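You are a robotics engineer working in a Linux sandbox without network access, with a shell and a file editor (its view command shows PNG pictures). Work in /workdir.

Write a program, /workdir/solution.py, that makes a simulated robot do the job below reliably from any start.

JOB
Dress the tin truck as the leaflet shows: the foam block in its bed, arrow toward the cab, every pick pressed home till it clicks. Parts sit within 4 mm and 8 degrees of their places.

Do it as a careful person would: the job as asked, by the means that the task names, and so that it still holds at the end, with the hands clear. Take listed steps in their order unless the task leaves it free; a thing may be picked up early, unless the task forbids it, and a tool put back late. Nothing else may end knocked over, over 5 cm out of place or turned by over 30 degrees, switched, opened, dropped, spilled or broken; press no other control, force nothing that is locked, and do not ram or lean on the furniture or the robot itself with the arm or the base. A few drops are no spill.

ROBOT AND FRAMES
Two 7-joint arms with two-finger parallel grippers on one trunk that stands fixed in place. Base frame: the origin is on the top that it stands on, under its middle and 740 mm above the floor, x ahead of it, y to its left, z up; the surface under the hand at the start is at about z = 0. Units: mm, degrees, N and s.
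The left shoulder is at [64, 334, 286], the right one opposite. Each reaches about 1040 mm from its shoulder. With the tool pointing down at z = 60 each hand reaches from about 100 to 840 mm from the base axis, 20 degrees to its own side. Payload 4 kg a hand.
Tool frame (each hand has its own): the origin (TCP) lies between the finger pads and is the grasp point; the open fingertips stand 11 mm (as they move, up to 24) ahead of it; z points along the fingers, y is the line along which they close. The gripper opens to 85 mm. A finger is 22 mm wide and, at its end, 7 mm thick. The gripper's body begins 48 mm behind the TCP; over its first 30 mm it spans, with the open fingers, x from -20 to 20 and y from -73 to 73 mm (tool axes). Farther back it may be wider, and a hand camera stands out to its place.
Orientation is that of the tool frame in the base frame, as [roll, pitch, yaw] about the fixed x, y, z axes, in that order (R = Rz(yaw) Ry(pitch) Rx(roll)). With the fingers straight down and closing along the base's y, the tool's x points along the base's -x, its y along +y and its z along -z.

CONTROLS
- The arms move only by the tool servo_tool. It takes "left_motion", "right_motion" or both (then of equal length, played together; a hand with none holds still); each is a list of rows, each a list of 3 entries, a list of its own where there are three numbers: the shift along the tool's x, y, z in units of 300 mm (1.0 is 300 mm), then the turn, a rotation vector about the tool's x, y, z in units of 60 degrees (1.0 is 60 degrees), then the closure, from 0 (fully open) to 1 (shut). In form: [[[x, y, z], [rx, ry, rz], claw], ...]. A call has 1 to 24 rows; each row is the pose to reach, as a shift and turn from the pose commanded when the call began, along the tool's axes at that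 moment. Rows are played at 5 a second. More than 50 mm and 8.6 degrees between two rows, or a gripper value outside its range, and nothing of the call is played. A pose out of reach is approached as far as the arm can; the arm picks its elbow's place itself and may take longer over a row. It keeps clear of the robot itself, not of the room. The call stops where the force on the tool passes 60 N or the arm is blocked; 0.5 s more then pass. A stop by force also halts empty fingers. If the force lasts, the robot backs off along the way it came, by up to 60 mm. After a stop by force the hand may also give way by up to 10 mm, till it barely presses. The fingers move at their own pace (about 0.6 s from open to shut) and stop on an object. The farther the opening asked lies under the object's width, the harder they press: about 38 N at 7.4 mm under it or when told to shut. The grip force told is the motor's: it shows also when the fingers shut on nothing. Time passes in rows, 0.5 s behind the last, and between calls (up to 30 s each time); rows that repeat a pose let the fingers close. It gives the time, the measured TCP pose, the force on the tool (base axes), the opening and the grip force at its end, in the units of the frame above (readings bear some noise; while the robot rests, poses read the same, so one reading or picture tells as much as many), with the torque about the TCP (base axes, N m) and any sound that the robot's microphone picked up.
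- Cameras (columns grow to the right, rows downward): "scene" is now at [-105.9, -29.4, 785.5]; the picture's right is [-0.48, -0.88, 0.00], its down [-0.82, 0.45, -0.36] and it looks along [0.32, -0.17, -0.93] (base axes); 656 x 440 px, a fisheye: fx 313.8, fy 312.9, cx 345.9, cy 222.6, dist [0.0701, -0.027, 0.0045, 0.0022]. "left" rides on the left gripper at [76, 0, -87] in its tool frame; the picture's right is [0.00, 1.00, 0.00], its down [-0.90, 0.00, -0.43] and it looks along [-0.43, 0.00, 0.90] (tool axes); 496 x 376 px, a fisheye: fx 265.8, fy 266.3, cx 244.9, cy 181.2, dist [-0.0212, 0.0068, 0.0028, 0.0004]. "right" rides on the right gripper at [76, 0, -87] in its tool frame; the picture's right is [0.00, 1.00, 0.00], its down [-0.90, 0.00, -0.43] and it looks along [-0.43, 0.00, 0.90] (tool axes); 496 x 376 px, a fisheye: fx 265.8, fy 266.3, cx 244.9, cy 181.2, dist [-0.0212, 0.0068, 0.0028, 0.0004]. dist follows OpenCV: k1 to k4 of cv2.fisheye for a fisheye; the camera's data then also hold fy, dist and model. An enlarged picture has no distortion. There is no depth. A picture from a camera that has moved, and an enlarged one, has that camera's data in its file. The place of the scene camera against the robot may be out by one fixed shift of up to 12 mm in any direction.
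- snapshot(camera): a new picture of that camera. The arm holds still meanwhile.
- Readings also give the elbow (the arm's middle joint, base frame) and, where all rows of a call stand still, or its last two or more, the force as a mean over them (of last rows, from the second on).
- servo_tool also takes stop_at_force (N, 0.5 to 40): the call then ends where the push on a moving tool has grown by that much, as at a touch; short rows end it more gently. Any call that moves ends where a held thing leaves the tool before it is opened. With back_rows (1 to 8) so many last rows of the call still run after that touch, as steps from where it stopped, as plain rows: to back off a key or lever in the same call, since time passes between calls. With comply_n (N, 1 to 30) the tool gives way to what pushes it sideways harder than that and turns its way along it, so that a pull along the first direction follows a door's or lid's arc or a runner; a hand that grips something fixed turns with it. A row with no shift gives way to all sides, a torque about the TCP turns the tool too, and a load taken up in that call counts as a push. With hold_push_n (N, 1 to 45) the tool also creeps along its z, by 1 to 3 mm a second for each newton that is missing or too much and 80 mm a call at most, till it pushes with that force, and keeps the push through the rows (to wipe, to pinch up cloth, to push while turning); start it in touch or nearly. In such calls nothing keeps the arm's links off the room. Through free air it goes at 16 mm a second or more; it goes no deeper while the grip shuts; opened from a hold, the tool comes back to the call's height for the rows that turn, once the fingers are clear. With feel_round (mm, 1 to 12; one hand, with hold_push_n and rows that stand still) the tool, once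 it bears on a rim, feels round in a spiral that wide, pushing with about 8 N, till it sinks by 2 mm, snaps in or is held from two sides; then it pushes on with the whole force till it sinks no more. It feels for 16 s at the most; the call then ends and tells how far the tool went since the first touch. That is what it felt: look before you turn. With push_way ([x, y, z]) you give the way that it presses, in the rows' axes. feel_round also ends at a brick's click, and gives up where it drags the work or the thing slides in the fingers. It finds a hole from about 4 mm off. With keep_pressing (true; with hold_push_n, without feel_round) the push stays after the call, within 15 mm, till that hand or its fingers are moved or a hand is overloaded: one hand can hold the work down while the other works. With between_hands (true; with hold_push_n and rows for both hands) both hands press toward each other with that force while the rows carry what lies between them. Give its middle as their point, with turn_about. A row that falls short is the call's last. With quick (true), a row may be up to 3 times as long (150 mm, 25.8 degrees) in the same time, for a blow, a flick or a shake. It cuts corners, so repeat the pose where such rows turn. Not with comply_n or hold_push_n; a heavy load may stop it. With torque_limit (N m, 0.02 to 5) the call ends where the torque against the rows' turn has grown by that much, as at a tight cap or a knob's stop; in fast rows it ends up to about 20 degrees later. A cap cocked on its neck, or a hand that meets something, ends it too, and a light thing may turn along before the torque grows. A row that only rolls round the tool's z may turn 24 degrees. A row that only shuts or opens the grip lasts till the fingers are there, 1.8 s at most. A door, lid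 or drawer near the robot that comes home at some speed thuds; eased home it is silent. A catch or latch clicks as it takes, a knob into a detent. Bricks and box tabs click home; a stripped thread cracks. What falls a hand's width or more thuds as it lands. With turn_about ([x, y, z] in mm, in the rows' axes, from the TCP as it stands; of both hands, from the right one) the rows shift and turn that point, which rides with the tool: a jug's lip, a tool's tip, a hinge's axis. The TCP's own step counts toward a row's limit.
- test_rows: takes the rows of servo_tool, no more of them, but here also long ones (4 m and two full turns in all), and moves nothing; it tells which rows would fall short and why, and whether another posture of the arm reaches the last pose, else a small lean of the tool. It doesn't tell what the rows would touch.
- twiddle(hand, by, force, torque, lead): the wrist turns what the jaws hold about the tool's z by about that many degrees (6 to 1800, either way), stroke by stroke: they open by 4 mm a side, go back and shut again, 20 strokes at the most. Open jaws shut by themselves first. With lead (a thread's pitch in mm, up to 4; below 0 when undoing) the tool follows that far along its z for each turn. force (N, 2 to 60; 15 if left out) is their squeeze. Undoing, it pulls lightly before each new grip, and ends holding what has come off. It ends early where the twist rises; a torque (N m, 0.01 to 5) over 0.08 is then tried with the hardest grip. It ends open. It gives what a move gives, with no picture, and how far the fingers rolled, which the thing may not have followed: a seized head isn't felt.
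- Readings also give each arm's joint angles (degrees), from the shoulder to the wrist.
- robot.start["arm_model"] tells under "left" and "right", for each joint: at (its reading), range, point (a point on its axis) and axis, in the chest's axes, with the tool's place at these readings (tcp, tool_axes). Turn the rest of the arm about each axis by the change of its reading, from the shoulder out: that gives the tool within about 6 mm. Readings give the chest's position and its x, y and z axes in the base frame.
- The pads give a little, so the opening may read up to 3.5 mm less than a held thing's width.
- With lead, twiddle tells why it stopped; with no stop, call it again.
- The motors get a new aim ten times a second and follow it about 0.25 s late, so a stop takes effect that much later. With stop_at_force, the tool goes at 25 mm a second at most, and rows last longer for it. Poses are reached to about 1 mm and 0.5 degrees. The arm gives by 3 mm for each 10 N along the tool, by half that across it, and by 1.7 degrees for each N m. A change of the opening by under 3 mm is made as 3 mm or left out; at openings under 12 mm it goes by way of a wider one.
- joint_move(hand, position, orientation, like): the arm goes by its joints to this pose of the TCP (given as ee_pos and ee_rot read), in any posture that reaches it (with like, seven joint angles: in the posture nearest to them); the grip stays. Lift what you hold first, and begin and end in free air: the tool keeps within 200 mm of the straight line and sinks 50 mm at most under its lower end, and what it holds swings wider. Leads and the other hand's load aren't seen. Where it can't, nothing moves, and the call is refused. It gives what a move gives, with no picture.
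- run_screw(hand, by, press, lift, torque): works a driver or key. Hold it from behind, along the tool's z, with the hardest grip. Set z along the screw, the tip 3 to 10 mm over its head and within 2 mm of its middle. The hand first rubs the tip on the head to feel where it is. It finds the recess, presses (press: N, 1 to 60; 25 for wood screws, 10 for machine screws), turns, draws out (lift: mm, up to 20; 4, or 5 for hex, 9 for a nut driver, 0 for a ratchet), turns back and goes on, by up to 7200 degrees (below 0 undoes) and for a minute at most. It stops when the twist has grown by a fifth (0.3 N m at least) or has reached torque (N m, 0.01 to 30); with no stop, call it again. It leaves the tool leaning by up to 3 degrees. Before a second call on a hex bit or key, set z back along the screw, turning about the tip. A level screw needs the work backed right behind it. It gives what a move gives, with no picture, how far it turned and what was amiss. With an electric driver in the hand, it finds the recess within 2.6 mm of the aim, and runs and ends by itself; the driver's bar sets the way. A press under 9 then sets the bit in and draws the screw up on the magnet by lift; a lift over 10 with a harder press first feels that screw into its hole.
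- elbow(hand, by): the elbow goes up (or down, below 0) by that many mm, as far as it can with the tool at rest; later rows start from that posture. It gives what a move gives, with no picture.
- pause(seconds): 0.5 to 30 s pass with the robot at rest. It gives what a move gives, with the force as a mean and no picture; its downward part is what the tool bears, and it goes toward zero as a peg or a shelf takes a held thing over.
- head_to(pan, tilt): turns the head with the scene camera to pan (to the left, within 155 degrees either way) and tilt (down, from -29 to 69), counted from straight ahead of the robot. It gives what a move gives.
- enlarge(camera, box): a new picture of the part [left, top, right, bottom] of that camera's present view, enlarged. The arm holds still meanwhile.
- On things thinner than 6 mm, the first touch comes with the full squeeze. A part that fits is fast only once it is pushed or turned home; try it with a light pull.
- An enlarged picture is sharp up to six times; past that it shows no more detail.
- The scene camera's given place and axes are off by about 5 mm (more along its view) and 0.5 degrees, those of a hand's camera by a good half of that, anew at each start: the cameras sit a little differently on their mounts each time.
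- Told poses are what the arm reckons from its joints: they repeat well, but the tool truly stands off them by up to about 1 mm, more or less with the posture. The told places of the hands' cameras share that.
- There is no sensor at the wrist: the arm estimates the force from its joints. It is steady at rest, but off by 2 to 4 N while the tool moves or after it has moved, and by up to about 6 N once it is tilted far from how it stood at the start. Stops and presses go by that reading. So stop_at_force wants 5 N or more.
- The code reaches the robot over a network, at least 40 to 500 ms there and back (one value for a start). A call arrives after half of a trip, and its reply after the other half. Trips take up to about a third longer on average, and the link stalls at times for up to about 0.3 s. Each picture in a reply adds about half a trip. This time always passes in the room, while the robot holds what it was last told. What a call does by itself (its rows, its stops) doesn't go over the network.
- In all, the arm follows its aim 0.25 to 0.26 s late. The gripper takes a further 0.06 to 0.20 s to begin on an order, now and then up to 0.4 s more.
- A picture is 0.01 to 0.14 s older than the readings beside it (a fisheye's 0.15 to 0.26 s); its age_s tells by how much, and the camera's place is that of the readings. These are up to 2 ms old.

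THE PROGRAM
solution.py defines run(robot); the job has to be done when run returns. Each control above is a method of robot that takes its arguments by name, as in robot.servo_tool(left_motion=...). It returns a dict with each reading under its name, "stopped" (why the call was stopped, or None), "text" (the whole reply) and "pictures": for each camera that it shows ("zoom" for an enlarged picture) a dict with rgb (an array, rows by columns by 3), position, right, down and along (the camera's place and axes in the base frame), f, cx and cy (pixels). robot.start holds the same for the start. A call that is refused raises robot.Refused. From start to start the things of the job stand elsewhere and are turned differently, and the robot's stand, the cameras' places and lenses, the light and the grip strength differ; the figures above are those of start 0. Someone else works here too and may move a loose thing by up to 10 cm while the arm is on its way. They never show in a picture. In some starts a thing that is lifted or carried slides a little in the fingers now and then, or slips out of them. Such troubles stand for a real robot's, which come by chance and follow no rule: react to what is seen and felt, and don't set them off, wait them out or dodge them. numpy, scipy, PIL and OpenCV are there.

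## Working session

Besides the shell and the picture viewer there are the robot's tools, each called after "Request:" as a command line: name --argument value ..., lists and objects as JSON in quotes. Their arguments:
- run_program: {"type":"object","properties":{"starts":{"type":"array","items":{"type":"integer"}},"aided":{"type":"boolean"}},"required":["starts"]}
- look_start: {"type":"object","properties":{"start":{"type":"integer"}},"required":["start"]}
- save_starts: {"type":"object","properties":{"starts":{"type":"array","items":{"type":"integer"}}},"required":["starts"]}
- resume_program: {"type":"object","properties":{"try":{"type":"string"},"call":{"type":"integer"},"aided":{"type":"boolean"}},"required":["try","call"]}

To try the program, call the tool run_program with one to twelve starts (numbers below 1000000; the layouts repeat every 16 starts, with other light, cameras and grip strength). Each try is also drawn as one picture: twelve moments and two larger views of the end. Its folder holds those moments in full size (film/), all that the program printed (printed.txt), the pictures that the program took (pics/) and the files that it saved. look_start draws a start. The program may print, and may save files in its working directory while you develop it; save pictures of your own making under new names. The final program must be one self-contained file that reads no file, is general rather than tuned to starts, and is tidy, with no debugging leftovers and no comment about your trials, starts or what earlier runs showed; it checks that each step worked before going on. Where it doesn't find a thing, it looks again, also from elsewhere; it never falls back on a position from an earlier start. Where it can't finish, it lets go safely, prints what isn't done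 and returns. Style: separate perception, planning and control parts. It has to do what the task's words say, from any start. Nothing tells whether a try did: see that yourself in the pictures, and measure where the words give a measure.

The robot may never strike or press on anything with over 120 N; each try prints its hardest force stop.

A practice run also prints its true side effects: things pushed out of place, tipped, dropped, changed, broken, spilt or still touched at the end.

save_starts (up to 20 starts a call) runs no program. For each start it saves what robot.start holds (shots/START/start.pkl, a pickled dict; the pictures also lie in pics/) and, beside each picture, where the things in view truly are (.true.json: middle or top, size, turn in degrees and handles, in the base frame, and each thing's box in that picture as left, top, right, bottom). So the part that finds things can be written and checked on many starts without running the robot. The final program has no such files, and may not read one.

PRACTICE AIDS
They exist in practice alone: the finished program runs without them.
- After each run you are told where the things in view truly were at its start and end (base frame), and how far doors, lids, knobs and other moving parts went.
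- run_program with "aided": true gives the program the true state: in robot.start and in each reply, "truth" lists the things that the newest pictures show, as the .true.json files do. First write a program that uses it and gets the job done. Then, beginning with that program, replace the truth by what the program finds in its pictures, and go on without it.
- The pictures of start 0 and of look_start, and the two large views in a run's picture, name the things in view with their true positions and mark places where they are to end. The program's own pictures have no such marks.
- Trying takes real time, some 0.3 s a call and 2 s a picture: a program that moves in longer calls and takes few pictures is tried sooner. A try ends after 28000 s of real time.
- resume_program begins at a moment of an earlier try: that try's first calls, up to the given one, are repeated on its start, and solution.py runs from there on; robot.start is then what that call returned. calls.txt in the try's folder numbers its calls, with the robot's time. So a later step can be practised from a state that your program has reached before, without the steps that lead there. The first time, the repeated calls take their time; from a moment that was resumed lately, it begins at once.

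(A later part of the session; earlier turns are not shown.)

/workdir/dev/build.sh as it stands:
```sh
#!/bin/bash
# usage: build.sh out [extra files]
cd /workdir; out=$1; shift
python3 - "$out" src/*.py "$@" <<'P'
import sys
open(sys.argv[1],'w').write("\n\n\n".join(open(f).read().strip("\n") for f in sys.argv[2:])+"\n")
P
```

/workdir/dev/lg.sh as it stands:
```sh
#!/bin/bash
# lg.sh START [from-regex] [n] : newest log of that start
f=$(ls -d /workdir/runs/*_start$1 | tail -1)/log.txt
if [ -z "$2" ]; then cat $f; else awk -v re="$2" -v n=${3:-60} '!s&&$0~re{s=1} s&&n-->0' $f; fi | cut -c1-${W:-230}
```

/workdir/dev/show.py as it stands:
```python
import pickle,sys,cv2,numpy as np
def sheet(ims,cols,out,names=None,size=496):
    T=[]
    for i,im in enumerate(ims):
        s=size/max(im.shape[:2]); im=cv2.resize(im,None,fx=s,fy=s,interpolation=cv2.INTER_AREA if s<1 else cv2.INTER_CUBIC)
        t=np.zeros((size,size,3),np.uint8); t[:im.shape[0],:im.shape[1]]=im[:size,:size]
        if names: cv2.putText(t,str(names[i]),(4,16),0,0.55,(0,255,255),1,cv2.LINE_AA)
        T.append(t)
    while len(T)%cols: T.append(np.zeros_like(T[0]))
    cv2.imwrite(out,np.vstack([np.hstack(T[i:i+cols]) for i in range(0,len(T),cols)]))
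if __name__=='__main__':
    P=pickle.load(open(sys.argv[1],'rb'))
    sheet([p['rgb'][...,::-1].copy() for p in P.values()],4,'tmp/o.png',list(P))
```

```bash
cd /workdir && cat src/50_world.py src/30_things.py
```

```text
# =============================================================================
# Planning: obstacles and routes
# =============================================================================

ROLLS = np.arange(0, 360, 15.0)


class World:
    """What the arms must keep clear of: the table, the wall, and named groups of boxes and balls."""

    def __init__(self, boxes=(), balls=()):
        self.boxes, self.balls = dict(boxes), dict(balls)    # name: (frame, boxes) and name: balls

    def without(self, *names):
        return World(*({name: item for name, item in group.items() if name not in names}
                       for group in (self.boxes, self.balls)))

    def split(self):
        """The world without its loose picks, and the loose picks alone."""
        loose = {name: balls for name, balls in self.balls.items() if name.startswith("loose")}
        return self.without(*loose), World(balls=loose)

    def plus(self, **balls):
        return World(self.boxes, {**self.balls, **balls})

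    def gaps(self, balls, enough=60.0, table=True):
        """Each ball's distance to the nearest obstacle, up to `enough`."""
        flat = balls.reshape(-1, 4).astype(np.float32)
        points, radius = flat[:, :3], flat[:, 3]
        gap = np.minimum(WALL_Y - points[:, 1], radius + enough)
        if table:
            gap = np.minimum(gap, points[:, 2])
        reach = (radius + enough) ** 2
        for frame, boxes in self.boxes.values():
            local = place(inverse(frame), points).astype(np.float32)
            near = np.flatnonzero(outside_box(local, boxes[:, 0::2].min(0), boxes[:, 1::2].max(0)) < reach)
            for box in boxes:
                gap[near] = np.minimum(gap[near], box_distance(local[near], box[0::2], box[1::2]))
        for group in self.balls.values():
            low, high = (group[:, :3] - group[:, 3:]).min(0), (group[:, :3] + group[:, 3:]).max(0)
            near = np.flatnonzero(outside_box(points, low, high) < reach)
            for part in np.array_split(near, len(near) // 8000 + 1):
                gap[part] = np.minimum(gap[part], (cdist(points[part], group[:, :3]) - group[:, 3]).min(1))
        return (gap - radius).reshape(balls.shape[:-1])

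    def room(self, balls, enough=60.0, table=True):
        return self.gaps(balls, enough, table).min(-1)

    def headroom(self, balls):
        """How far the lowest of the balls is above the table or the rack under it."""
        floor = np.zeros(balls.shape[:-1])
        for frame, (box,) in (self.boxes[name] for name in RACKS if name in self.boxes):
            floor[(np.abs(place(inverse(frame), balls[..., :3])[..., :2]) < box[[1, 3]]).all(-1)] = box[5] + 1
        return (balls[..., 2] - balls[..., 3] - floor).min(-1)

    def depth(self, origins, rays):
        """How far rays run before they meet a box or a ball."""
        origins = np.broadcast_to(origins, rays.shape)
        depth = np.full(rays.shape[:-1], np.inf)
        for frame, boxes in self.boxes.values():
            start, along = place(inverse(frame), origins)[..., None, :], (rays @ frame[:3, :3])[..., None, :] + 1e-9
            low, high = (boxes[:, 0::2] - start) / along, (boxes[:, 1::2] - start) / along
            enter, leave = np.minimum(low, high).max(-1), np.maximum(low, high).min(-1)
            depth = np.minimum(depth, np.where((enter < leave) & (enter > 0), enter, np.inf).min(-1))
        for balls in self.balls.values():
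            depth = np.minimum(depth, ball_depth(balls, origins, rays))
        return depth


def ball_depth(balls, origins, rays):
    """How far rays run before they meet a ball; balls round a ray's origin don't count."""
    centres = balls[:, :3]
    along = rays @ centres.T - (origins * rays).sum(-1, keepdims=True)
    outside = ((centres ** 2).sum(1) - balls[:, 3] ** 2 - 2 * origins @ centres.T
               + (origins * origins).sum(-1, keepdims=True))
    meets = (along > 0) & (outside > 0) & (along ** 2 > outside)
    return np.where(meets, along - np.sqrt(np.abs(along ** 2 - outside)), np.inf).min(-1)


def outside_box(points, low, high):
    """Squared distance of points from a box."""
    over = points - np.clip(points, low.astype(points.dtype), high.astype(points.dtype))
    return np.einsum("ij,ij->i", over, over)


def box_distance(points, low, high):
    over = np.maximum(low - points, points - high)
    return np.linalg.norm(np.maximum(over, 0), axis=1) + np.minimum(over.max(1), 0)


def ball_room(some, others):
    """Distance between two sets of balls, for stacks of them."""
    a, b = some[..., :3], others[..., :3]
    square = (a * a).sum(-1)[..., :, None] + (b * b).sum(-1)[..., None, :] - 2 * a @ np.swapaxes(b, -1, -2)
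    return (np.sqrt(np.maximum(square, 0)) - some[..., :, None, 3] - others[..., None, :, 3]).min((-1, -2))


def link_room(world, hand, joints):
    """Room round the arm's links, and between the gripper and the arms."""
    tool, links = arm_balls(hand, joints)
    bulk = place_balls(tool, HAND_BULK)
    return np.min([world.without(hand + " column").room(links), WALL_Y - ELBOW_BULK - links[..., 5, 1],
                   ball_room(bulk, links[..., :5, :]) + 10, ball_room(links[..., 9:, :], column_balls(hand)) + 10,
                   ball_room(np.concatenate([links, bulk], -2), parked_upper_arm(OTHER[hand])) - 10], 0)


def reachable(world, hand, tools, joint_margin=4.0, link_margin=15.0):
    """Which tool poses the arm can take, and its joint angles there."""
    joints = posture(hand, tools)
    wrist = tools[..., :3, 3] - HAND_LENGTH * tools[..., :3, 2] - SHOULDER[hand]
    good = np.array((joint_room(joints) > joint_margin) & (np.hypot(wrist[..., 0], wrist[..., 1]) > 90))
    good[good] = link_room(world, hand, joints[good]) > link_margin
    return good, joints


def effort(start, joints):
    """Roughly the seconds that it takes from one posture to another."""
    change = np.abs(joints - start)
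    return (change.max(-1) + 0.3 * change.sum(-1)) / 60


def posture_cost(joints):
    return 0.1 * np.maximum(0, 20 - joint_room(joints)) + 0.05 * np.maximum(0, np.abs(joints[..., 0]) - 85)


def waypoints(hand, start, goal):
    """Postures by which a detour may lead: over and behind its ends, and scattered round the straight way."""
    ends = np.array([start, goal])
    tools = forward(hand, ends)[0]
    near = posture(hand, np.array([shift(rise * Z) @ tools @ shift(-back * Z)
                                   for rise in (0, 70, 150, 240) for back in (0, 60)][1:]))
    random = np.random.default_rng(0)
    shares = np.clip(random.uniform(-0.15, 1.15, (900, 7)), 0, 1)
    far = start + (goal - start) * shares + random.normal(size=shares.shape) * DETOUR_SPREAD
    joints = np.vstack([*near, far])
    return joints[joint_room(joints) > 3]


def plan_route(world, hand, start, goal, balls, margin=30.0):
    """The corners of a free way between two postures; `balls` are the gripper and its load."""
    def has_room(joints):
        wanted = np.minimum(first + 0.5 * np.abs(joints - start).max(1), last + 0.5 * np.abs(joints - goal).max(1))
        return room(joints) >= np.minimum(margin, wanted - 3)

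    def room(joints):
        tools = forward(hand, joints)[0]
        return np.minimum(world.room(place_balls(tools, balls), margin + 1), link_room(world, hand, joints))

    def leg(a, b, step):
        return np.linspace(nodes[a], nodes[b], int(np.abs(nodes[a] - nodes[b]).max() / step) + 2)

    @functools.lru_cache(maxsize=None)
    def is_free(a, b):
        joints = leg(a, b, 2.5)
        return all(has_room(joints[k::4]).all() for k in (1, 3, 0, 2) if k < len(joints))

    nodes = np.array([start, goal])
    first, last = room(nodes)
    if last < 0:
        raise NoWay(f"no room for the {hand} arm at its goal")
    if not is_free(0, 1):
        vias = waypoints(hand, start, goal)
        nodes = np.vstack([nodes, vias[has_room(vias)][:160]])
    lengths = effort(nodes[:, None], nodes) + 0.5
    for _ in range(700):
        onward, legs, node = dijkstra(lengths, indices=1, return_predecessors=True)[1], [], 0
        while onward[node] >= 0:
            legs.append((node, onward[node]))
            node = onward[node]
        blocked = next((ends for ends in legs if not is_free(*ends)), None)
        if not legs:
            break
        if blocked is None:
            return nodes[[end for _, end in legs]]
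        lengths[blocked] = lengths[blocked[::-1]] = np.inf
    raise NoWay(f"no free way for the {hand} arm")
# =============================================================================
# Models of the things. Boxes are rows (x0, x1, y0, y1, z0, z1) in the thing's own frame.
# =============================================================================

class Outline:
    """Samples of a thing's silhouette.

    Each sample is the outermost point of a padded ellipsoid, in a direction across the line of sight that
    is set by an edge `along` and a `bearing` from it; `outward`, if given, tells which side is outside,
    and `face` moves the sample onto the nearer face of a board.
    """

    def __init__(self, *groups):
        samples = [sample for group in groups for sample in group]
        for key in samples[0]:
            setattr(self, key, np.array([sample[key] for sample in samples]))

    def contour(self, frames, eye):
        """The samples' places and outward directions, in the base frame, as seen from `eye`."""
        sight = unit(self.centre - place(inverse(frames), eye)[..., None, :])
        side = unit(np.cross(self.along, sight))
        side *= np.where((side * self.outward).sum(-1, keepdims=True) < 0, -1, 1)
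        bearing = np.radians(self.bearing)[:, None]
        normal = side * np.cos(bearing) + np.cross(sight, side) * np.sin(bearing)
        points = (self.centre + self.radii * unit(self.radii * normal) + self.pad[:, None] * normal
                  - self.face * np.sign(sight))
        return place(frames, points), normal @ np.swapaxes(frames[..., :3, :3], -1, -2)


def sample(part, colour, centre, slack, radii=0 * Z, pad=0.0, along=Z, bearing=0.0, outward=0 * Z, face=0 * Z):
    return dict(part=part, colour=colour, centre=centre, slack=slack, radii=radii, pad=pad, along=along,
                bearing=bearing, outward=outward, face=face)


def stem_samples(colour, heights, radius=2.5):
    return [sample("stem", colour, z * Z, 0.25, pad=radius, bearing=bearing) for z in heights for bearing in (0, 180)]


def foot_samples(colour, length, radius=2.5, collar=(7, 7, 0.7), height=0):
    """The pointed stem and the collar's underside."""
    return (stem_samples(colour, np.linspace(7.5 - length, -3, 7), radius)
            + [sample("stem", colour, (1.7 - length) * Z, 0.4, pad=1.0, bearing=bearing) for bearing in (0, 180, 270)]
            + [sample("stem", colour, height * Z, 0.4, radii=collar, bearing=bearing) for bearing in (5, 175, 215, 325)])


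def head_samples(colour, height, radii, pad, slack):
    return [sample("head", colour, height * Z, slack, radii, pad, bearing=bearing) for bearing in range(0, 360, 15)]


def polygon_samples(colour, corners, normal, spacing, slack, **shape):
    """The edges of a flat polygon whose corners run anticlockwise about `normal`."""
    corners, samples = np.array(corners, float), []
    for a, b in zip(corners, np.roll(corners, -1, 0)):
        count, along = max(1, round(np.linalg.norm(b - a) / spacing)), unit(b - a)
        samples += [sample("head", colour, a + (b - a) * (k + 0.5) / count, slack, along=along,
                           outward=np.cross(along, normal), **shape) for k in range(count)]
    return samples


def block_outline(colour, box):
    x0, x1, y0, y1, z0, z1 = box
    corners = [(x, y, (z0 + z1) / 2) for x, y in ((x0, y0), (x1, y0), (x1, y1), (x0, y1))]
    return Outline(polygon_samples(colour, corners, Z, 14, 1.0, radii=(z1 - z0) / 2 * Z))


@dataclass(eq=False)
class Kind:
    """A kind of pick. Its frame lies under the collar, z toward the head, x along a blade or board."""
    name: str
    colour: str
    foot: float           # length of the stem under the collar
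    head: float           # height of the head's middle
    top: float
    girth: float          # the head's thickness between the fingers
    flat: bool
    outline: Outline
    balls: np.ndarray
    bare: list            # heights at which the bare stem can be pinched
    stem_share: float = 0.5    # how much the stem counts in recognising it

    @property
    def tip(self):
        return -self.foot * Z


def foot_balls(length):
    return np.vstack([chain((2 - length) * Z, -3 * Z, 2.5, 6), [(0, 0, 4, 6.5)]])


def blossom(colour):
    outline = Outline(foot_samples("stem", 28), head_samples(colour, 27, (3, 3, 0), 16.8, 2.5))
    balls = np.vstack([foot_balls(28), [(0, 0, 19.5, 22.5)]])
    return Kind(colour + " blossom", colour, 28, 19.5, 42, 45, False, outline, balls, [-20, -15])


def pumpkin(colour, radius, bottom, top):
    middle, half = (bottom + top) / 2, (top - bottom) / 2
    core = radius - half + 0.8
    outline = Outline(foot_samples("stem", 24), head_samples(colour, middle, (core, core, 0), half, 1.0))
    ring = (turn(Z, np.arange(0, 360, 45.0))[:, :3, 0] * (radius - half) + middle * Z)
    balls = np.vstack([foot_balls(24), np.column_stack([ring, np.full(8, half)]), chain(top * Z, (top + 8) * Z, 3, 3)])
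    return Kind(colour + " pumpkin", colour, 24, middle, top, 2 * radius, False, outline, balls, [-18, -13])


def leaf(colour, base):
    edge = [(3, 0), (11, 10), (16, 24), (15, 38), (10, 52), (3, 64)]
    corners = [(x, 0, base + z) for x, z in edge] + [(-x, 0, base + z) for x, z in edge[::-1]]
    paint = "stem" if colour == "green" else colour
    outline = Outline(foot_samples("stem", 28), stem_samples("stem", np.arange(13, base - 3, 6), 2.25),
                      polygon_samples(paint, corners, -Y, 6, 3.0))
    blade = [(x * side, 0, base + z, 4) for x, z in ((11, 10), (17, 22), (17, 34), (12, 47), (5, 58), (6, 28))
             for side in (-1, 1)]
    balls = np.vstack([foot_balls(28), chain(13 * Z, (base + 63) * Z, 2.5, (base + 50) // 7), blade])
    return Kind(colour + " leaf", paint, 28, base + 30, base + 65, 8, True, outline, balls,
                [-20, -14, *range(base - 9, 21, -6)])


def sign():
    corners = [(-32, 0, 69), (32, 0, 69), (32, 0, 93), (-32, 0, 93)]
    outline = Outline(foot_samples("dowel", 24, 2.25, (4.5, 4.5, 4.5), 3), stem_samples("dowel", np.arange(12, 62, 7), 2.25),
                      polygon_samples("black", corners, -Y, 7, 0.6, face=2.5 * Y))
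    balls = np.vstack([foot_balls(24), chain(12 * Z, 66 * Z, 2.5, 8), grid(range(-30, 31, 12), [0], [71, 81, 91], [3])])
    return Kind("sign", "black", 24, 81, 94, 5, True, outline, balls, [-14, 24, 36, 48], 0.3)


ORANGE, PURPLE, YELLOW = blossom("orange"), blossom("purple"), blossom("yellow")
CREAM, PINK = pumpkin("cream", 25, 5, 43), pumpkin("pink", 28, 5, 47.5)
RED, GREEN, SIGN = leaf("red", 51), leaf("green", 93), sign()

# The leaflet's steps: which pick goes into which hole of the foam (x toward the cab, z from its foot).
LEAFLET = [(ORANGE, (31, -45, 85)), (ORANGE, (-21, 45, 85)), (PURPLE, (-21, -45, 85)), (PURPLE, (31, 45, 85)),
           (YELLOW, (-67, 0, 85)), (CREAM, (-13, 0, 112)), (PINK, (51, 0, 112)),
           (RED, (-65, -43, 85)), (RED, (-65, 43, 85)), (GREEN, (70, -45, 85)), (GREEN, (70, 45, 85)),
           (SIGN, (18, 12, 112))]
SEARCH_ORDER = [PURPLE, PINK, YELLOW, ORANGE, CREAM, RED, GREEN, SIGN]    # the plainest colours first
HOLES = np.array([hole for _, hole in LEAFLET], float)
RING_RADIUS = 6.8

FOAM_BOXES = np.array([(-81, 81, -53.5, 53.5, 0, 85), (-39, 81, -19, 19, 85, 112.0)])
LONG_RACK = np.array([(-210, 210, -30, 30, 0, 34.0)])
SQUARE_RACK = np.array([(-100, 100, -62.5, 62.5, 0, 34.0)])
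RACKS = {"long rack": (LONG_RACK, grid(np.linspace(-187.5, 187.5, 6), [0], [34])),
         "square rack": (SQUARE_RACK, grid([-75, 0, 75], [-37.5, 37.5], [34]))}    # boxes and holes
TRUCK_BOXES = np.array([
    (-217.5, -48, -62, 62, 40, 126), (-48, 66, -65, 65, 40, 214), (66, 206, -62, 62, 40, 150),
    (196, 217.5, -85, 85, 34, 60), (-85, 72, -92, 92, 34, 46), (55, 70, -92, 92, 150, 180),
    (-206, -80, -93.5, 93.5, 36, 100), (70, 200, -93.5, 93.5, 36, 105),
    *((x - 26, x + 26, y - 13, y + 13, 0, 40) for x in (-142, 133) for y in (-78, 78))], float)
BED_FLOOR = np.array([-131.0, 0, 46])
BED_PLAY = 5.0    # how far the foam can slide to either side
BED_RIM = dict(rear=-216.0, front=-55.0, side=60.5, height=124.0)
EASEL_BOXES = np.array([(-200, -12 * step, -212, 212, 0, 27 * (step + 1)) for step in range(10)], float)
```

```bash
cd /workdir && for s in 40 41 46 42; do echo == $s; grep -E 'PRINT|^ *[0-9.]+ #[0-9]+ p[0-9-]+ (plant|load_foam) ' runs/022_start$s/log.txt | cut -c1-90 | awk '{k=$4" "$5" "$6" "$7" "$8; if(k!=p) printf "%s %s %s %s %s %s %s %s %s| ", $1,$2,$4,$5,$6,$7,$8,$9,$10; p=k}' | sed 's/PRINT setback://g' | cut -c1-2000; echo; done
```

```text
== 40
199.4 #83 plant 0     | 299.8 #132 plant 1     | 414.3 #183 plant 2     | 515.5 #234 plant 3     | 610.0 #279 plant 4     | 707.8 #328 plant 5     | 790.7 #367 plant 6     | 881.7 #415 plant 7     | 977.1 #465  the red leaf missed its| 977.1 #465 plant 7     | 1005.7 #483 plant 8     | 1050.2 #503  the red leaf is hard| 1050.2 #503 plant 8     | 1056.5 #507  the red leaf is hard| 1056.5 #507 plant 8     | 1061.3 #511  the red leaf is hard| 1061.3 #511 plant 8     | 1068.8 #516  the red leaf is hard| 1068.8 #516 plant 8     | 1077.8 #522  the red leaf is hard| 1077.8 #522 plant 8     | 1093.5 #528  the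 red leaf is hard| 1093.5 #528 plant 8     | 1102.8 #533  the red leaf is hard| 1102.8 #533 plant 9     | 1102.8 #533  axis -1 is out of| 1111.3 #538  the red leaf is | 1133.0 #552  axis -1 is out | 1133.0 #552  axis -1   | 1133.0 #552  axis -   | 1133.0 #552  axis    | 1133.0 #552  ax    | 1133.0 #552      | 1133.0 #552 PRINT setback     | 1133.0 #552 PRINT setba     | 1133.0 #552 PRINT set     | 1133.0 #552 PRINT s     | 1133.0 #552 PRINT      | 1133.0 #552 PRIN      | 

== 41
154.8 #59  axis -1 is out of| 239.2 #102  no place to look from| 244.1 #104  axis -1 is out of| 244.1 #104  axis -1   | 244.1 #104  axis -   | 244.1 #104  axis    | 244.1 #104  ax    | 244.1 #104      | 244.1 #104 PRINT setback     | 244.1 #104 PRINT setba     | 244.1 #104 PRINT set     | 244.1 #104 PRINT s     | 244.1 #104 PRINT      | 244.1 #104 PRI      | 244.1 #104 P      | 244.1 #104       | 

== 46
217.7 #87  the foam has slipped | 291.2 #121 plant 0     | 314.2 #134  the orange blossom is no| 314.2 #134 plant 0     | 399.6 #179 plant 1     | 430.3 #197  the orange blossom has slipped| 430.3 #197 plant 1     | 526.2 #242 plant 2     | 618.8 #291 plant 3     | 715.4 #338 plant 4     | 799.0 #371 plant 5     | 873.2 #406 plant 6     | 974.4 #456 plant 7     | 990.7 #464  no way to bring the| 990.7 #464 plant 7     | 1118.3 #516 plant 8     | 1129.7 #522  no way to bring the| 1129.7 #522 plant 8     | 1142.5 #527  no way to bring the| 1142.5 #527 plant 8     | 1154.7 #531  no way to bring the| 1154.7 #531 plant 8     | 1169.9 #538  no way to bring the| 1169.9 #538 plant 8     | 1185.4 #544  no way to bring the| 1185.4 #544 plant 8     | 1202.9 #550  no way to bring the| 1202.9 #550 plant 8     | 1218.1 #556  no way to bring the| 1218.1 #556 plant 9     | 1324.2 #598 plant 10     | 1376.2 #626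 plant 11     | 1491.0 #691  the sign is no longer| 1491.0 #691 plant 11     | 1639.2 #757  the sign is no longer| 1639.2 #757 plant 11     | 1847.7 #859  the sign is no longer| 1847.7 #859 plant 11     | 1945.8 #911  no sign is to be| 1945.8 #911 plant 11     | 2036.6 #963  no sign is to be| 2036.6 #963 plant 11     | 2144.8 #1015  no sign is to be| 2144.8 #1015 plant 11     | 2247.4 #1067  no sign is to be| 2247.4 #1067 plant 8     | 2257.9 #1072  no way to bring the| 2257.9 #1072 plant 8     | 2268.8 #1076  no way to bring the| 2268.8 #1076 plant 8     | 2280.6 #1080  no way to bring the| 2280.6 #1080 plant 8     | 2294.4 #1084  no way to bring the| 2294.4 #1084 plant 11     | 2518.8 #1198  the sign is no longer| 2518.8 #1198 plant 11     | 2574.6 #1230  the sign is not where| 2574.6 #1230 plant 11     | 2721.0 #1293  the sign is no longer| 2721.0 #1293 plant 11     | 2830.3 #1347  no sign is to be| 2852.9 #1356  no free way for the| 2862.8 #1357 PRINT not done: the red leaf at| 2862.8 #1357 PRINT not done: the sign at (18,| 

== 42
218.9 #86 plant 0     | 325.1 #134 plant 1     | 416.4 #179 plant 2     | 528.4 #226 plant 3     | 638.0 #274 plant 4     | 753.2 #322 plant 5     | 849.1 #367 plant 6     | 964.8 #416 plant 7     | 985.9 #428  the fingers missed the pick| 985.9 #428 plant 7     | 1024.8 #441  the fingers missed the pick| 1024.8 #441 plant 7     | 1062.4 #454  the red leaf is no| 1062.4 #454 plant 7     | 1087.5 #464  the red leaf is no| 1087.5 #464 plant 7     | 1109.4 #475  the fingers missed the pick| 1109.4 #475 plant 7     | 1212.5 #519 plant 8     | 1272.3 #536  the fingers missed the pick| 1272.3 #536 plant 8     | 1320.5 #547  the fingers missed the pick| 1320.5 #547 plant 8     | 1368.7 #562  the fingers missed the pick| 1368.7 #562 plant 8     |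 1437.2 #593  the red leaf has slipped| 1437.2 #593 plant 8     | 1651.1 #664  the red leaf has slipped| 1651.1 #664 plant 8     | 1820.7 #732  the red leaf is no| 1820.7 #732 plant 8     | 1973.9 #795  the red leaf is not| 1973.9 #795 plant 9     | 2074.4 #839  the hole was not in| 2074.4 #839 plant 9     | 2119.7 #864  the green leaf missed its| 2119.7 #864 plant 9     | 2140.9 #870  the grip does not suit| 2140.9 #870 plant 9     | 2199.3 #900  the hole was not in| 2199.3 #900 plant 9     | 2231.2 #920 plant 10     | 2304.1 #946  no place from which to| 2304.1 #946 plant 10     | 2334.1 #965 plant 11     | 2428.4 #1012  the sign is no longer| 2428.4 #1012 plant 11     | 2517.9 #1055  the sign is no longer| 2517.9 #1055 plant 11     | 2569.1 #1084  the sign is no longer| 2569.1 #1084 plant 11     | 2697.8 #1145  the sign is no longer| 2697.8 #1145 plant 11     | 2838.7 #1208  the sign is no longer| 2838.7 #1208 plant 11     | 2941.3 #1255  the sign is no longer| 2941.3 #1255 plant 11     | 3070.9 #1316  the sign is no longer| 3070.9 #1316 plant 8     | 3227.7 #1401  no place to look from| 3227.7 #1401 plant 8     | 3238.5 #1405  no place to look from| 3238.5 #1405 plant 8     | 3248.7 #1410  no place to look from| 3248.7 #1410 pla
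```

```bash
cd /workdir && W=210 dev/lg.sh 46 '1376.2.*plant 11' 40; cat dev/tr.py; cat tmp/v.py
```

```text
1376.2 #626 p156 plant 11
1376.2 #626 p156  examine <sign [ 297. -549.   66.] ax[  1  -2 100] s0.55 sp1.8 err[ 2.5 -6.1 -3.2] dt1(t0) dyaw0>
1383.1 #631 p158  = examine (<sign [ 296. -543.   68.] ax[  0  -1 100] s0.78 sp1.0 err[ 0.7 -0.4 -0.6] dt1(t0) dyaw-1>,()) 
1383.1 #631 p158  = best_taking <right <face z81 lean15 bite9.0 op24> c0.2 dep[0. 0. 0.]> 
1383.1 #631 p158  take <sign [ 296. -543.   68.] ax[  0  -1 100] s0.78 sp1.0 err[ 0.7 -0.4 -0.6] dt1(t0) dyaw-1> <right <face z81 lean15 bite9.0 op24> c0.2 dep[0. 0. 0.]> ()
1385.6 #632 p158     . r [ 353.1 -577.7  192.6] F [ 2.3  1.  -0.3] gap 24.0 0.0  
1388.2 #633 p158   aim_again right <sign [ 296. -543.   68.] ax[  0  -1 100] s0.78 sp1.0 err[ 0.7 -0.4 -0.6] dt1(t0) dyaw-1> <face z81 lean15 bite9.0 op24> ()
1388.2 #634 p159   !! aim_again the sign is no longer where it was
1388.2 #634 p159  !! take the sign is no longer where it was
1388.2 #634 p159  search (sign)
1390.7 #637 p161   = find () 
1393.4 #640 p163   = find () 
1397.0 #643 p165   = find () 
1402.4 #646 p167   = find () 
1409.1 #649 p169   = find () 
1413.4 #652 p171   = find () 
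1418.3 #655 p173   = find () 
1423.2 #658 p175   = find () 
1427.7 #661 p177   = find () 
1434.2 #665 p179   = find () 
1439.5 #668 p181   = find () 
1439.5 #668 p181   look_aslant [ 336.3 -549.7   90. ] [-1. -0.  0.]
1449.2 #671 p182   = look_aslant  
1449.2 #671 p182   = find () 
1449.2 #671 p182   look_aslant [ 336.3 -549.7   90. ] [0.7 0.7 0. ]
1453.4 #673 p183   = look_aslant  
1453.4 #673 p183   = find () 
1453.4 #673 p183   look_aslant [ 345.8 -282.9   20. ] [-0. -1.  0.]
1453.4 #673 p183    park left
1459.6 #676 p184   = look_aslant  
1459.6 #676 p184   = find () 
1459.6 #676 p184   look_aslant [348.3 151.1  20. ] [0. 1. 0.]
1462.4 #678 p185   = look_aslant  
1462.4 #678 p185   = find () 
1462.4 #678 p185   look_aslant [ 509.8 -207.4   80. ] [-0.7 -0.7  0. ]
1466.1 #680 p186   = look_aslant  
1466.1 #680 p186   = find (<sign [ 298. -545.   66.] ax[  2  -1 100] s0.39 sp3.1 err[ 3.1 -2.1 -2.6] dt2(t0) dyaw-3>) 
1466.1 #680 p186   look_aslant [508.3  12.6  80. ] [-0.7  0.7  0. ]
1471.6 #682 p187   = look_aslant  
1471.6 #682 p187   = find () 
import sys,pickle,glob,json,os,numpy as np,cv2,subprocess
sys.path[:0]=['/workdir/tmp','/workdir/dev']
if not os.environ.get('NOBUILD'): subprocess.run(['/workdir/dev/build.sh','/workdir/tmp/lib.py'])
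from lib import *
import lib
from show import sheet
np.set_printoptions(precision=1,suppress=True,linewidth=200)
class Run:
    def __init__(s,n,run=None):
        s.dir=sorted(glob.glob(f'/workdir/runs/{run or "*"}_start{n}'))[-1]; D=pickle.load(open(s.dir+'/t.pkl','rb')); s.meta,s.states,s.moves=D['pics'],D['states'],D.get('moves')
        s.files=sorted(f for f in glob.glob(s.dir+'/pics/*.png') if not os.path.basename(f).startswith('000'))[-len(s.meta):] if not os.path.exists(s.dir+'/x') else None
        s.files=sorted((f for f in glob.glob(s.dir+'/pics/*.png') if not os.path.basename(f).startswith('000')),key=lambda f:int(os.path.basename(f).split('_')[0]))
    def pic(s,i,final=True):
        m=s.meta[i]; p=Picture.__new__(Picture); p.rgb=cv2.imread(s.files[i])[...,::-1].copy()
        last=[q for q in s.meta if q['hand']==m['hand']][-1] if final else m
        p.camera=Camera(m['hand'],last['mount'],last['grey']); p.robot_balls=m['balls'].astype(float); p.told,p.focal,p.middle,p.lens=m['told'],m['focal'],m['middle'],m['lens']; p.size=np.array(p.rgb.shape[1::-1]); p.truth=m['truth']; p.tools=m['tools']; return p
    def state(s,call=None,pic=None,at=None):
        c=[S for S in s.states if (call is None or S['call']<=call) and (pic is None or S['pic']<=pic) and (at is None or S['at']==at)]; return c[-1]
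def scene_of(S):
    s=Scene(); s.table,s.frames,s.loaded=S['table'],dict(S['frames']),S['loaded']; s.loose=[Pick(SEARCH_ORDER[k],*r) for k,*r in S['loose']]; s.home={i:LEAFLET[i][0] for i in S['home']}; return s
COL=dict(grey=(90,90,90),tin=(230,230,230),cream=(150,230,255),wood=(40,70,120),orange=(0,140,255),yellow=(0,255,255),red=(0,0,255),pink=(200,150,255),purple=(180,0,180),stem=(0,130,0),foam=(200,255,0))
def paint(p): return (sum(p.map(c)[...,None]*np.array(v) for c,v in COL.items())*(1-p.map('black'))[...,None]).astype('u1')
def bgr(p): return p.rgb[...,::-1].copy()
def dots(im,p,pts,col=(0,255,255),r=1.3):
    for u in p.project(np.reshape(pts,(-1,3))):
        if np.abs(u).max()<3000: cv2.circle(im,tuple((u*16).round().astype(int).tolist()),int(r*16),col,-1,cv2.LINE_AA,4)
    return im
def outline(im,p,kind,frame,W=None,col=(255,255,0)):
    pts=kind.outline.contour(frame,p.eye)[0]; v=in_view(kind,frame,p,W or World()); dots(im,p,pts[v],col); dots(im,p,pts[~v],(255,0,255),1); return im
def line(im,p,a,b,col=(0,0,255)):
    u=p.project(np.linspace(a,b,12))
    if np.abs(u).max()<5000: cv2.polylines(im,[(u*16).round().astype(np.int32)],False,col,1,cv2.LINE_AA,4)
def boxes(im,p,F,B,col=(0,0,255)):
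    for b in B:
        c=grid(b[:2],b[2:4],b[4:])
        for i in range(8):
            for k in (1,2,4):
                if not i&k: line(im,p,place(F,c[i]),place(F,c[i|k]),col)
    return im
def truth(p,name): return [t for t in p.truth if name in t['name']]
def held_of(S,p):
    h,k,g=S['held']; g=Grip(**g); return h,SEARCH_ORDER[k],g,p.tools[h]@inverse(g.tool)
def remeasure(R,i):
    """refit the in-hand measurement whose two pictures end at index i"""
    S=[S for S in R.states if S['at']=='measure' and S['pic']==i-1][-1]; P=[R.pic(i-1),R.pic(i)]; h,kind,g,F=held_of(S,P[0]); sc=scene_of(S)
    handle=P[0].tools[h]@shift((fingertip(g.width)-g.bite)*Z)
    return P,kind,F,handle,sc
import sys; sys.path.insert(0,"/workdir/dev")
from tr import *
R=Run(30); ims=[]
T=upright(345,-143,90)
for i in (10,11,12):
    p=R.pic(i); im=cv2.resize(bgr(p),None,fx=1,fy=1); boxes(im,p,T,TRUCK_BOXES[3:7]); ims.append(im); print(im.shape)
R=Run(25); 
sheet(ims,3,'/workdir/tmp/a.png',size=620)
```

```bash
cd /workdir && cat src/44_picks.py
```

```text
# =============================================================================
# Perception: the picks
# =============================================================================

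CLEAR, SURE, LIKELY, UNSEEN = 0.6, 0.48, 0.36, 0.3    # scores of a pick, and of its parts that no picture shows
SEATED_SLACK = (3, 3, 3, 2, 2, 30)                    # of a pick that stands in a hole, in mm and degrees


@dataclass(eq=False)
class Pick:
    kind: Kind
    frame: np.ndarray
    score: float = 0.0
    spread: float = 9.0    # how far its head or tip may be off

    @property
    def head(self):
        return place(self.frame, self.kind.head * Z)

    @property
    def tip(self):
        return place(self.frame, self.kind.tip)

    @property
    def middle(self):
        return place(self.frame, (self.kind.top - self.kind.foot) / 2 * Z)

    @property
    def balls(self):
        return place_balls(self.frame, self.kind.balls)

    def overlaps(self, other):
        return min(np.linalg.norm(self.head - other.head) - 25, apart(self.frame, other.frame)[0] - 10) < 0


def in_view(kind, frame, picture, screens):
    """Which of a pick's outline samples neither the screens, the robot nor its own head hide."""
    offsets = kind.outline.contour(frame, picture.eye)[0] - picture.eye
    rays, distance = unit(offsets), np.linalg.norm(offsets, axis=-1)
    free = screens.plus(robot=picture.robot_balls).depth(picture.eye, rays) > distance - 3
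    head = place_balls(frame, kind.balls[kind.balls[:, 3] > 10])
    if len(head):
        free &= (ball_depth(head, picture.eye, rays) > distance) | (kind.outline.part == "head")
    return free


def pick_score(kind, views, inset=1.5):
    """How well a pick shows in (picture, frames, samples in view) triples: 1 at best."""
    stem = kind.outline.part == "stem"
    total, count = 0.2 * UNSEEN, 0.2
    for picture, frames, free in views:
        inside, outside = edge_values(kind.outline, frames, picture, np.where(stem, inset, 2.5 if kind is SIGN else 5))
        value = inside - np.where(stem | (kind is SIGN), 1, 0.6) * outside
        seen = np.isfinite(value) & free
        total, count = total + np.where(seen, value, 0), count + seen
    return (total / count) @ np.where(stem, kind.stem_share / stem.sum(), (1 - kind.stem_share) / (~stem).sum())


def edge_offsets(outline, frame, picture, reach):
    """For each sample: its place, its outward direction, how far out the edge is seen, and how clearly."""
    points, normals = outline.contour(frame, picture.eye)
    steps = np.linspace(-1, 1, 29) * (reach + 1.5 + 1.5 * outline.slack[:, None])
    values = picture.read(outline.colour, points[:, None] + normals[:, None] * steps[..., None])
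    seen = np.isfinite(values).all(1)
    values, rows = np.nan_to_num(values), np.arange(len(points))
    total = np.cumsum(values - 0.5, 1)
    run = total - np.minimum(np.minimum.accumulate(total, 1), 0)
    last = run.argmax(1)
    after = np.minimum(last + 1, 28)
    spacing = steps[:, 1] - steps[:, 0]
    share = (values[rows, last] - 0.5) / np.maximum(values[rows, last] - values[rows, after], 1e-3)
    clear = np.clip(run[rows, last] * spacing / 0.8, 0, 1) * (last < 27) * seen
    return points, normals, steps[rows, last] + np.clip(share, 0, 1) * spacing, clear


def fit_pick(kind, guess, pictures, screens, drift, handle=None, slack=(15, 15, 15, 20, 20, 30),
             reaches=(7, 5, 3, 2, 1.5, 1)):
    """Fit a pick to the edges in the pictures.

    `drift` is how far each camera may be off. `slack` is how far the guess may be off, along and about the axes
    of `handle`.
    """
    handle = guess @ shift(kind.head * Z) if handle is None else handle
    prior = 1 / np.concatenate([slack, np.repeat(np.broadcast_to(drift, len(pictures)), 3)]) ** 2
    steps, frame = np.zeros(len(prior)), guess
    for reach in reaches:
        rows = []
        for index, picture in enumerate(pictures):
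            own = slice(6 + 3 * index, 9 + 3 * index)
            points, normals, offset, clear = edge_offsets(kind.outline, shift(steps[own]) @ frame, picture, reach)
            slope = np.zeros((len(points), len(steps)))
            slope[:, :3], slope[:, own] = normals @ handle[:3, :3], normals
            slope[:, 3:6] = np.radians(np.cross(points - place(handle, steps[:3]), normals) @ handle[:3, :3])
            noise = np.hypot(kind.outline.slack, 0.4 / picture.pixels_per_mm(points[0]))
            rows.append((slope, offset, clear * in_view(kind, frame, picture, screens), noise))
        slopes, offsets, clear, noise = map(np.concatenate, zip(*rows))
        change = np.zeros(len(steps))
        for tolerance in (reach, reach / 2, reach / 4, reach / 4):
            weight = clear / noise ** 2 / (1 + (offsets - slopes @ change) ** 2 / (noise ** 2 + tolerance ** 2)) ** 2
            information = (slopes.T * weight) @ slopes + np.diag(prior)
            change = np.linalg.solve(information, slopes.T @ (weight * offsets) - prior * steps)
        steps += change
        frame = handle @ nudge(steps[:6]) @ inverse(handle) @ guess
    views = [(picture, shift(offset) @ frame, in_view(kind, frame, picture, screens))
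             for picture, offset in zip(pictures, steps[6:].reshape(-1, 3))]
    ends = place(inverse(handle) @ frame, [kind.tip, kind.head * Z])
    levers = [np.hstack([np.eye(3), np.radians(np.cross(np.eye(3), end)).T]) for end in ends]
    covariance = np.linalg.inv(information)[:6, :6]
    spread = np.sqrt(max(np.linalg.eigvalsh(lever @ covariance @ lever.T)[-1] for lever in levers))
    return Pick(kind, frame, float(pick_score(kind, views)), float(spread))


def resting_pick(kind, guess, pictures, screens, drift, **options):
    """Fit a pick; its score suffers if it would float in the air or sink into something."""
    pick = fit_pick(kind, guess, pictures, screens, drift, **options)
    balls = pick.balls
    gaps = screens.gaps(balls)
    sunk = -min(gaps[kind.balls[:, 2] > 0].min(), (balls[:, 2] - balls[:, 3]).min())
    pick.score -= 0.01 * (max(0, sunk - 3 * drift - 3) + max(0, gaps.min() - 3 * drift - 3))
    if kind is SIGN and not any(shows_lettering(pick.frame, picture) for picture in pictures):
        pick.score -= 0.25
    return pick


def shows_lettering(frame, picture):
    """Whether the middle of the sign's nearer face is lighter than its black borders."""
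    face = 2.5 * np.sign(place(inverse(frame), picture.eye)[1])
    points = place(frame, grid(np.arange(-24, 25), [face], SIGN.head + np.array([-9, 0, 9]))).reshape(-1, 3, 3)
    low, middle, high = look_up(picture.map("light"), picture.project(points)).mean(0)
    return middle - max(low, high) > 0.12


@functools.lru_cache(maxsize=None)
def attitudes(count, rolls, sweep=180):
    """Turns whose z axes are spread evenly over all directions; x is level at the first roll."""
    height, heading = 1 - (2 * np.arange(count) + 1) / count, np.arange(count) * 137.508
    frames = turn(Z, heading) @ turn(X, np.degrees(np.arccos(height)))
    return (frames[:, None] @ turn(Z, np.arange(rolls) * sweep / rolls)).reshape(-1, 4, 4)


def rough_scores(kind, frames, pictures):
    return pick_score(kind, [(picture, frames, True) for picture in pictures], 2.8)


def frames_through(kind, anchor, height, pictures):
    """The likeliest frames of a pick whose axis, at `height`, passes through `anchor`."""
    frames = shift(anchor) @ attitudes(*((1500, 3) if kind.flat else (500, 1))) @ shift(-height * Z)
    frames = frames[place(frames, [kind.tip, kind.top * Z])[..., 2].min(1) > -12]
    scores = rough_scores(kind, frames, pictures) + 0.03 * frames[:, 2, 2] * (not kind.flat)
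    for _ in range(3):
        best = frames[scores.argmax()]
        scores[angle_between(frames[:, :3, 2], best[:3, 2]) < 12] = -1
        yield best


def peaks(picture, colour, size):
    """Pixels at which a patch of a colour, about `size` pixels in radius, stands out, and by how much."""
    shrink = max(1, int(size / 4))
    small = cv2.resize(picture.map(colour), None, fx=1 / shrink, fy=1 / shrink, interpolation=cv2.INTER_AREA)
    patch, round_it = (cv2.GaussianBlur(small, (0, 0), share * size / shrink) for share in (0.55, 1.3))
    response = 2 * (patch - round_it)
    rows, columns = np.nonzero((response >= cv2.dilate(response, np.ones((7, 7)))) & (response > 0.2))
    return zip((np.column_stack([columns, rows]) + 0.5) * shrink - 0.5, response[rows, columns])


def anchors(colour, radius, rest, pictures, screens, plausible):
    """Points at which the pictures agree on a patch of a colour, the best first; `rest` is its usual height."""
    heights, found = np.arange(4, 230, 4.0), []
    sizes = {picture: radius * picture.pixels_per_mm(picture.aim(rest)) for picture in pictures}
    for picture in pictures:
        for pixel, response in peaks(picture, colour, sizes[picture]):
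            points = picture.on_level(np.tile(pixel, (len(heights), 1)), heights[:, None])
            total, count = np.zeros(len(heights)), np.full(len(heights), 0.3)
            for other in pictures:
                share = other.sees(points, 3) * unit(other.eye - points)[:, 2] ** 2
                if share.any():
                    share *= shows(other, points, screens, 3)
                    total += share * np.nan_to_num(look_up(other.map(colour, 0.3 * sizes[other]), other.project(points)))
                    count += share
            agreement = total / count + 0.1 * np.exp(-((heights - rest) / 15) ** 2)
            best = agreement.argmax()
            if picture.sees(points[best]) and unit(picture.eye - points[best])[2] > 0.25:
                found.append((agreement[best] * np.sqrt(response) * (1 if picture.lens is None else 0.8), points[best]))
    points = []
    for _, point in sorted(found, key=lambda item: -item[0]):
        if all(np.linalg.norm(point - other) > 22 for other in points) and plausible(point):
            points.append(point)
    return points


def shows(picture, points, screens, border=5):
    """Whether points lie in a picture and none of the screens stands well in front of them."""
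    offsets = points - picture.eye
    return picture.sees(points, border) & (screens.depth(picture.eye, unit(offsets)) > np.linalg.norm(offsets, axis=-1) - 45)


def clearest(pictures, point, screens, count=4):
    """The pictures that show a point best."""
    seeing = [picture for picture in pictures if shows(picture, point[None], screens)[0]]
    return sorted(seeing, key=lambda picture: -picture.pixels_per_mm(point) * unit(picture.eye - point)[2])[:count]


def candidates(kind, count, pictures, screens, seats, plausible, drift, known):
    """Picks of a kind that the pictures may show: standing in one of the seats, or at a patch of colour."""
    found = []
    for seat in seats:
        frames = seat @ turn(Z, np.arange(0, 180, 12.0) if kind.flat else np.zeros(1))
        showing = clearest(pictures, place(seat, kind.head * Z), screens)
        scores = rough_scores(kind, frames, showing) if showing else np.zeros(1)
        if scores.max() > 0.2:
            found.append(resting_pick(kind, frames[scores.argmax()], showing, screens, drift, slack=SEATED_SLACK))
    rest = 5 if kind.flat else kind.girth / 2
    searches = [(kind.colour, 13 if kind.flat else 0.45 * kind.girth, rest, kind.head), ("stem", 6, rest + 2, 3)]
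    for colour, radius, rest, height in searches[:1 if kind is SIGN else 2]:
        tries = count + 3
        for anchor in anchors(colour, radius, rest, pictures, screens, plausible):
            clear = [pick for pick in distinct(found, known) if pick.score > CLEAR]
            if len(clear) >= count or not tries:
                break
            if all(ball_room(pick.balls, np.array([[*anchor, 0]])) > 8 for pick in clear + known):
                showing, tries = clearest(pictures, anchor, screens), tries - 1
                found += [resting_pick(kind, frame, showing, screens, drift)
                          for frame in (frames_through(kind, anchor, height, showing) if showing else ())]
    return [pick for pick in found if pick.score > LIKELY and plausible(pick.head)]


def distinct(picks, known=()):
    """The best of the picks, without those that stand for the same thing as a better or a known one."""
    kept = []
    for pick in sorted(picks, key=lambda pick: -pick.score):
        if not any(pick.overlaps(other) for other in [*kept, *known]):
            kept.append(pick)
    return kept


def find_picks(wanted, pictures, screens, seats, plausible, drift, known=()):
    """As many as can be found of the `wanted` kinds, other than the `known` picks."""
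    found, chosen = [], []
    for kind in sorted(set(wanted), key=SEARCH_ORDER.index):
        clear = [pick for pick in found if pick.score > CLEAR]
        found += candidates(kind, wanted.count(kind), pictures, screens, seats, plausible, drift, [*known, *clear])
    for pick in sorted(found, key=lambda pick: -pick.score):
        if sum(other.kind is pick.kind for other in chosen) < wanted.count(pick.kind):
            chosen += distinct([pick], [*known, *chosen])
    return chosen
```

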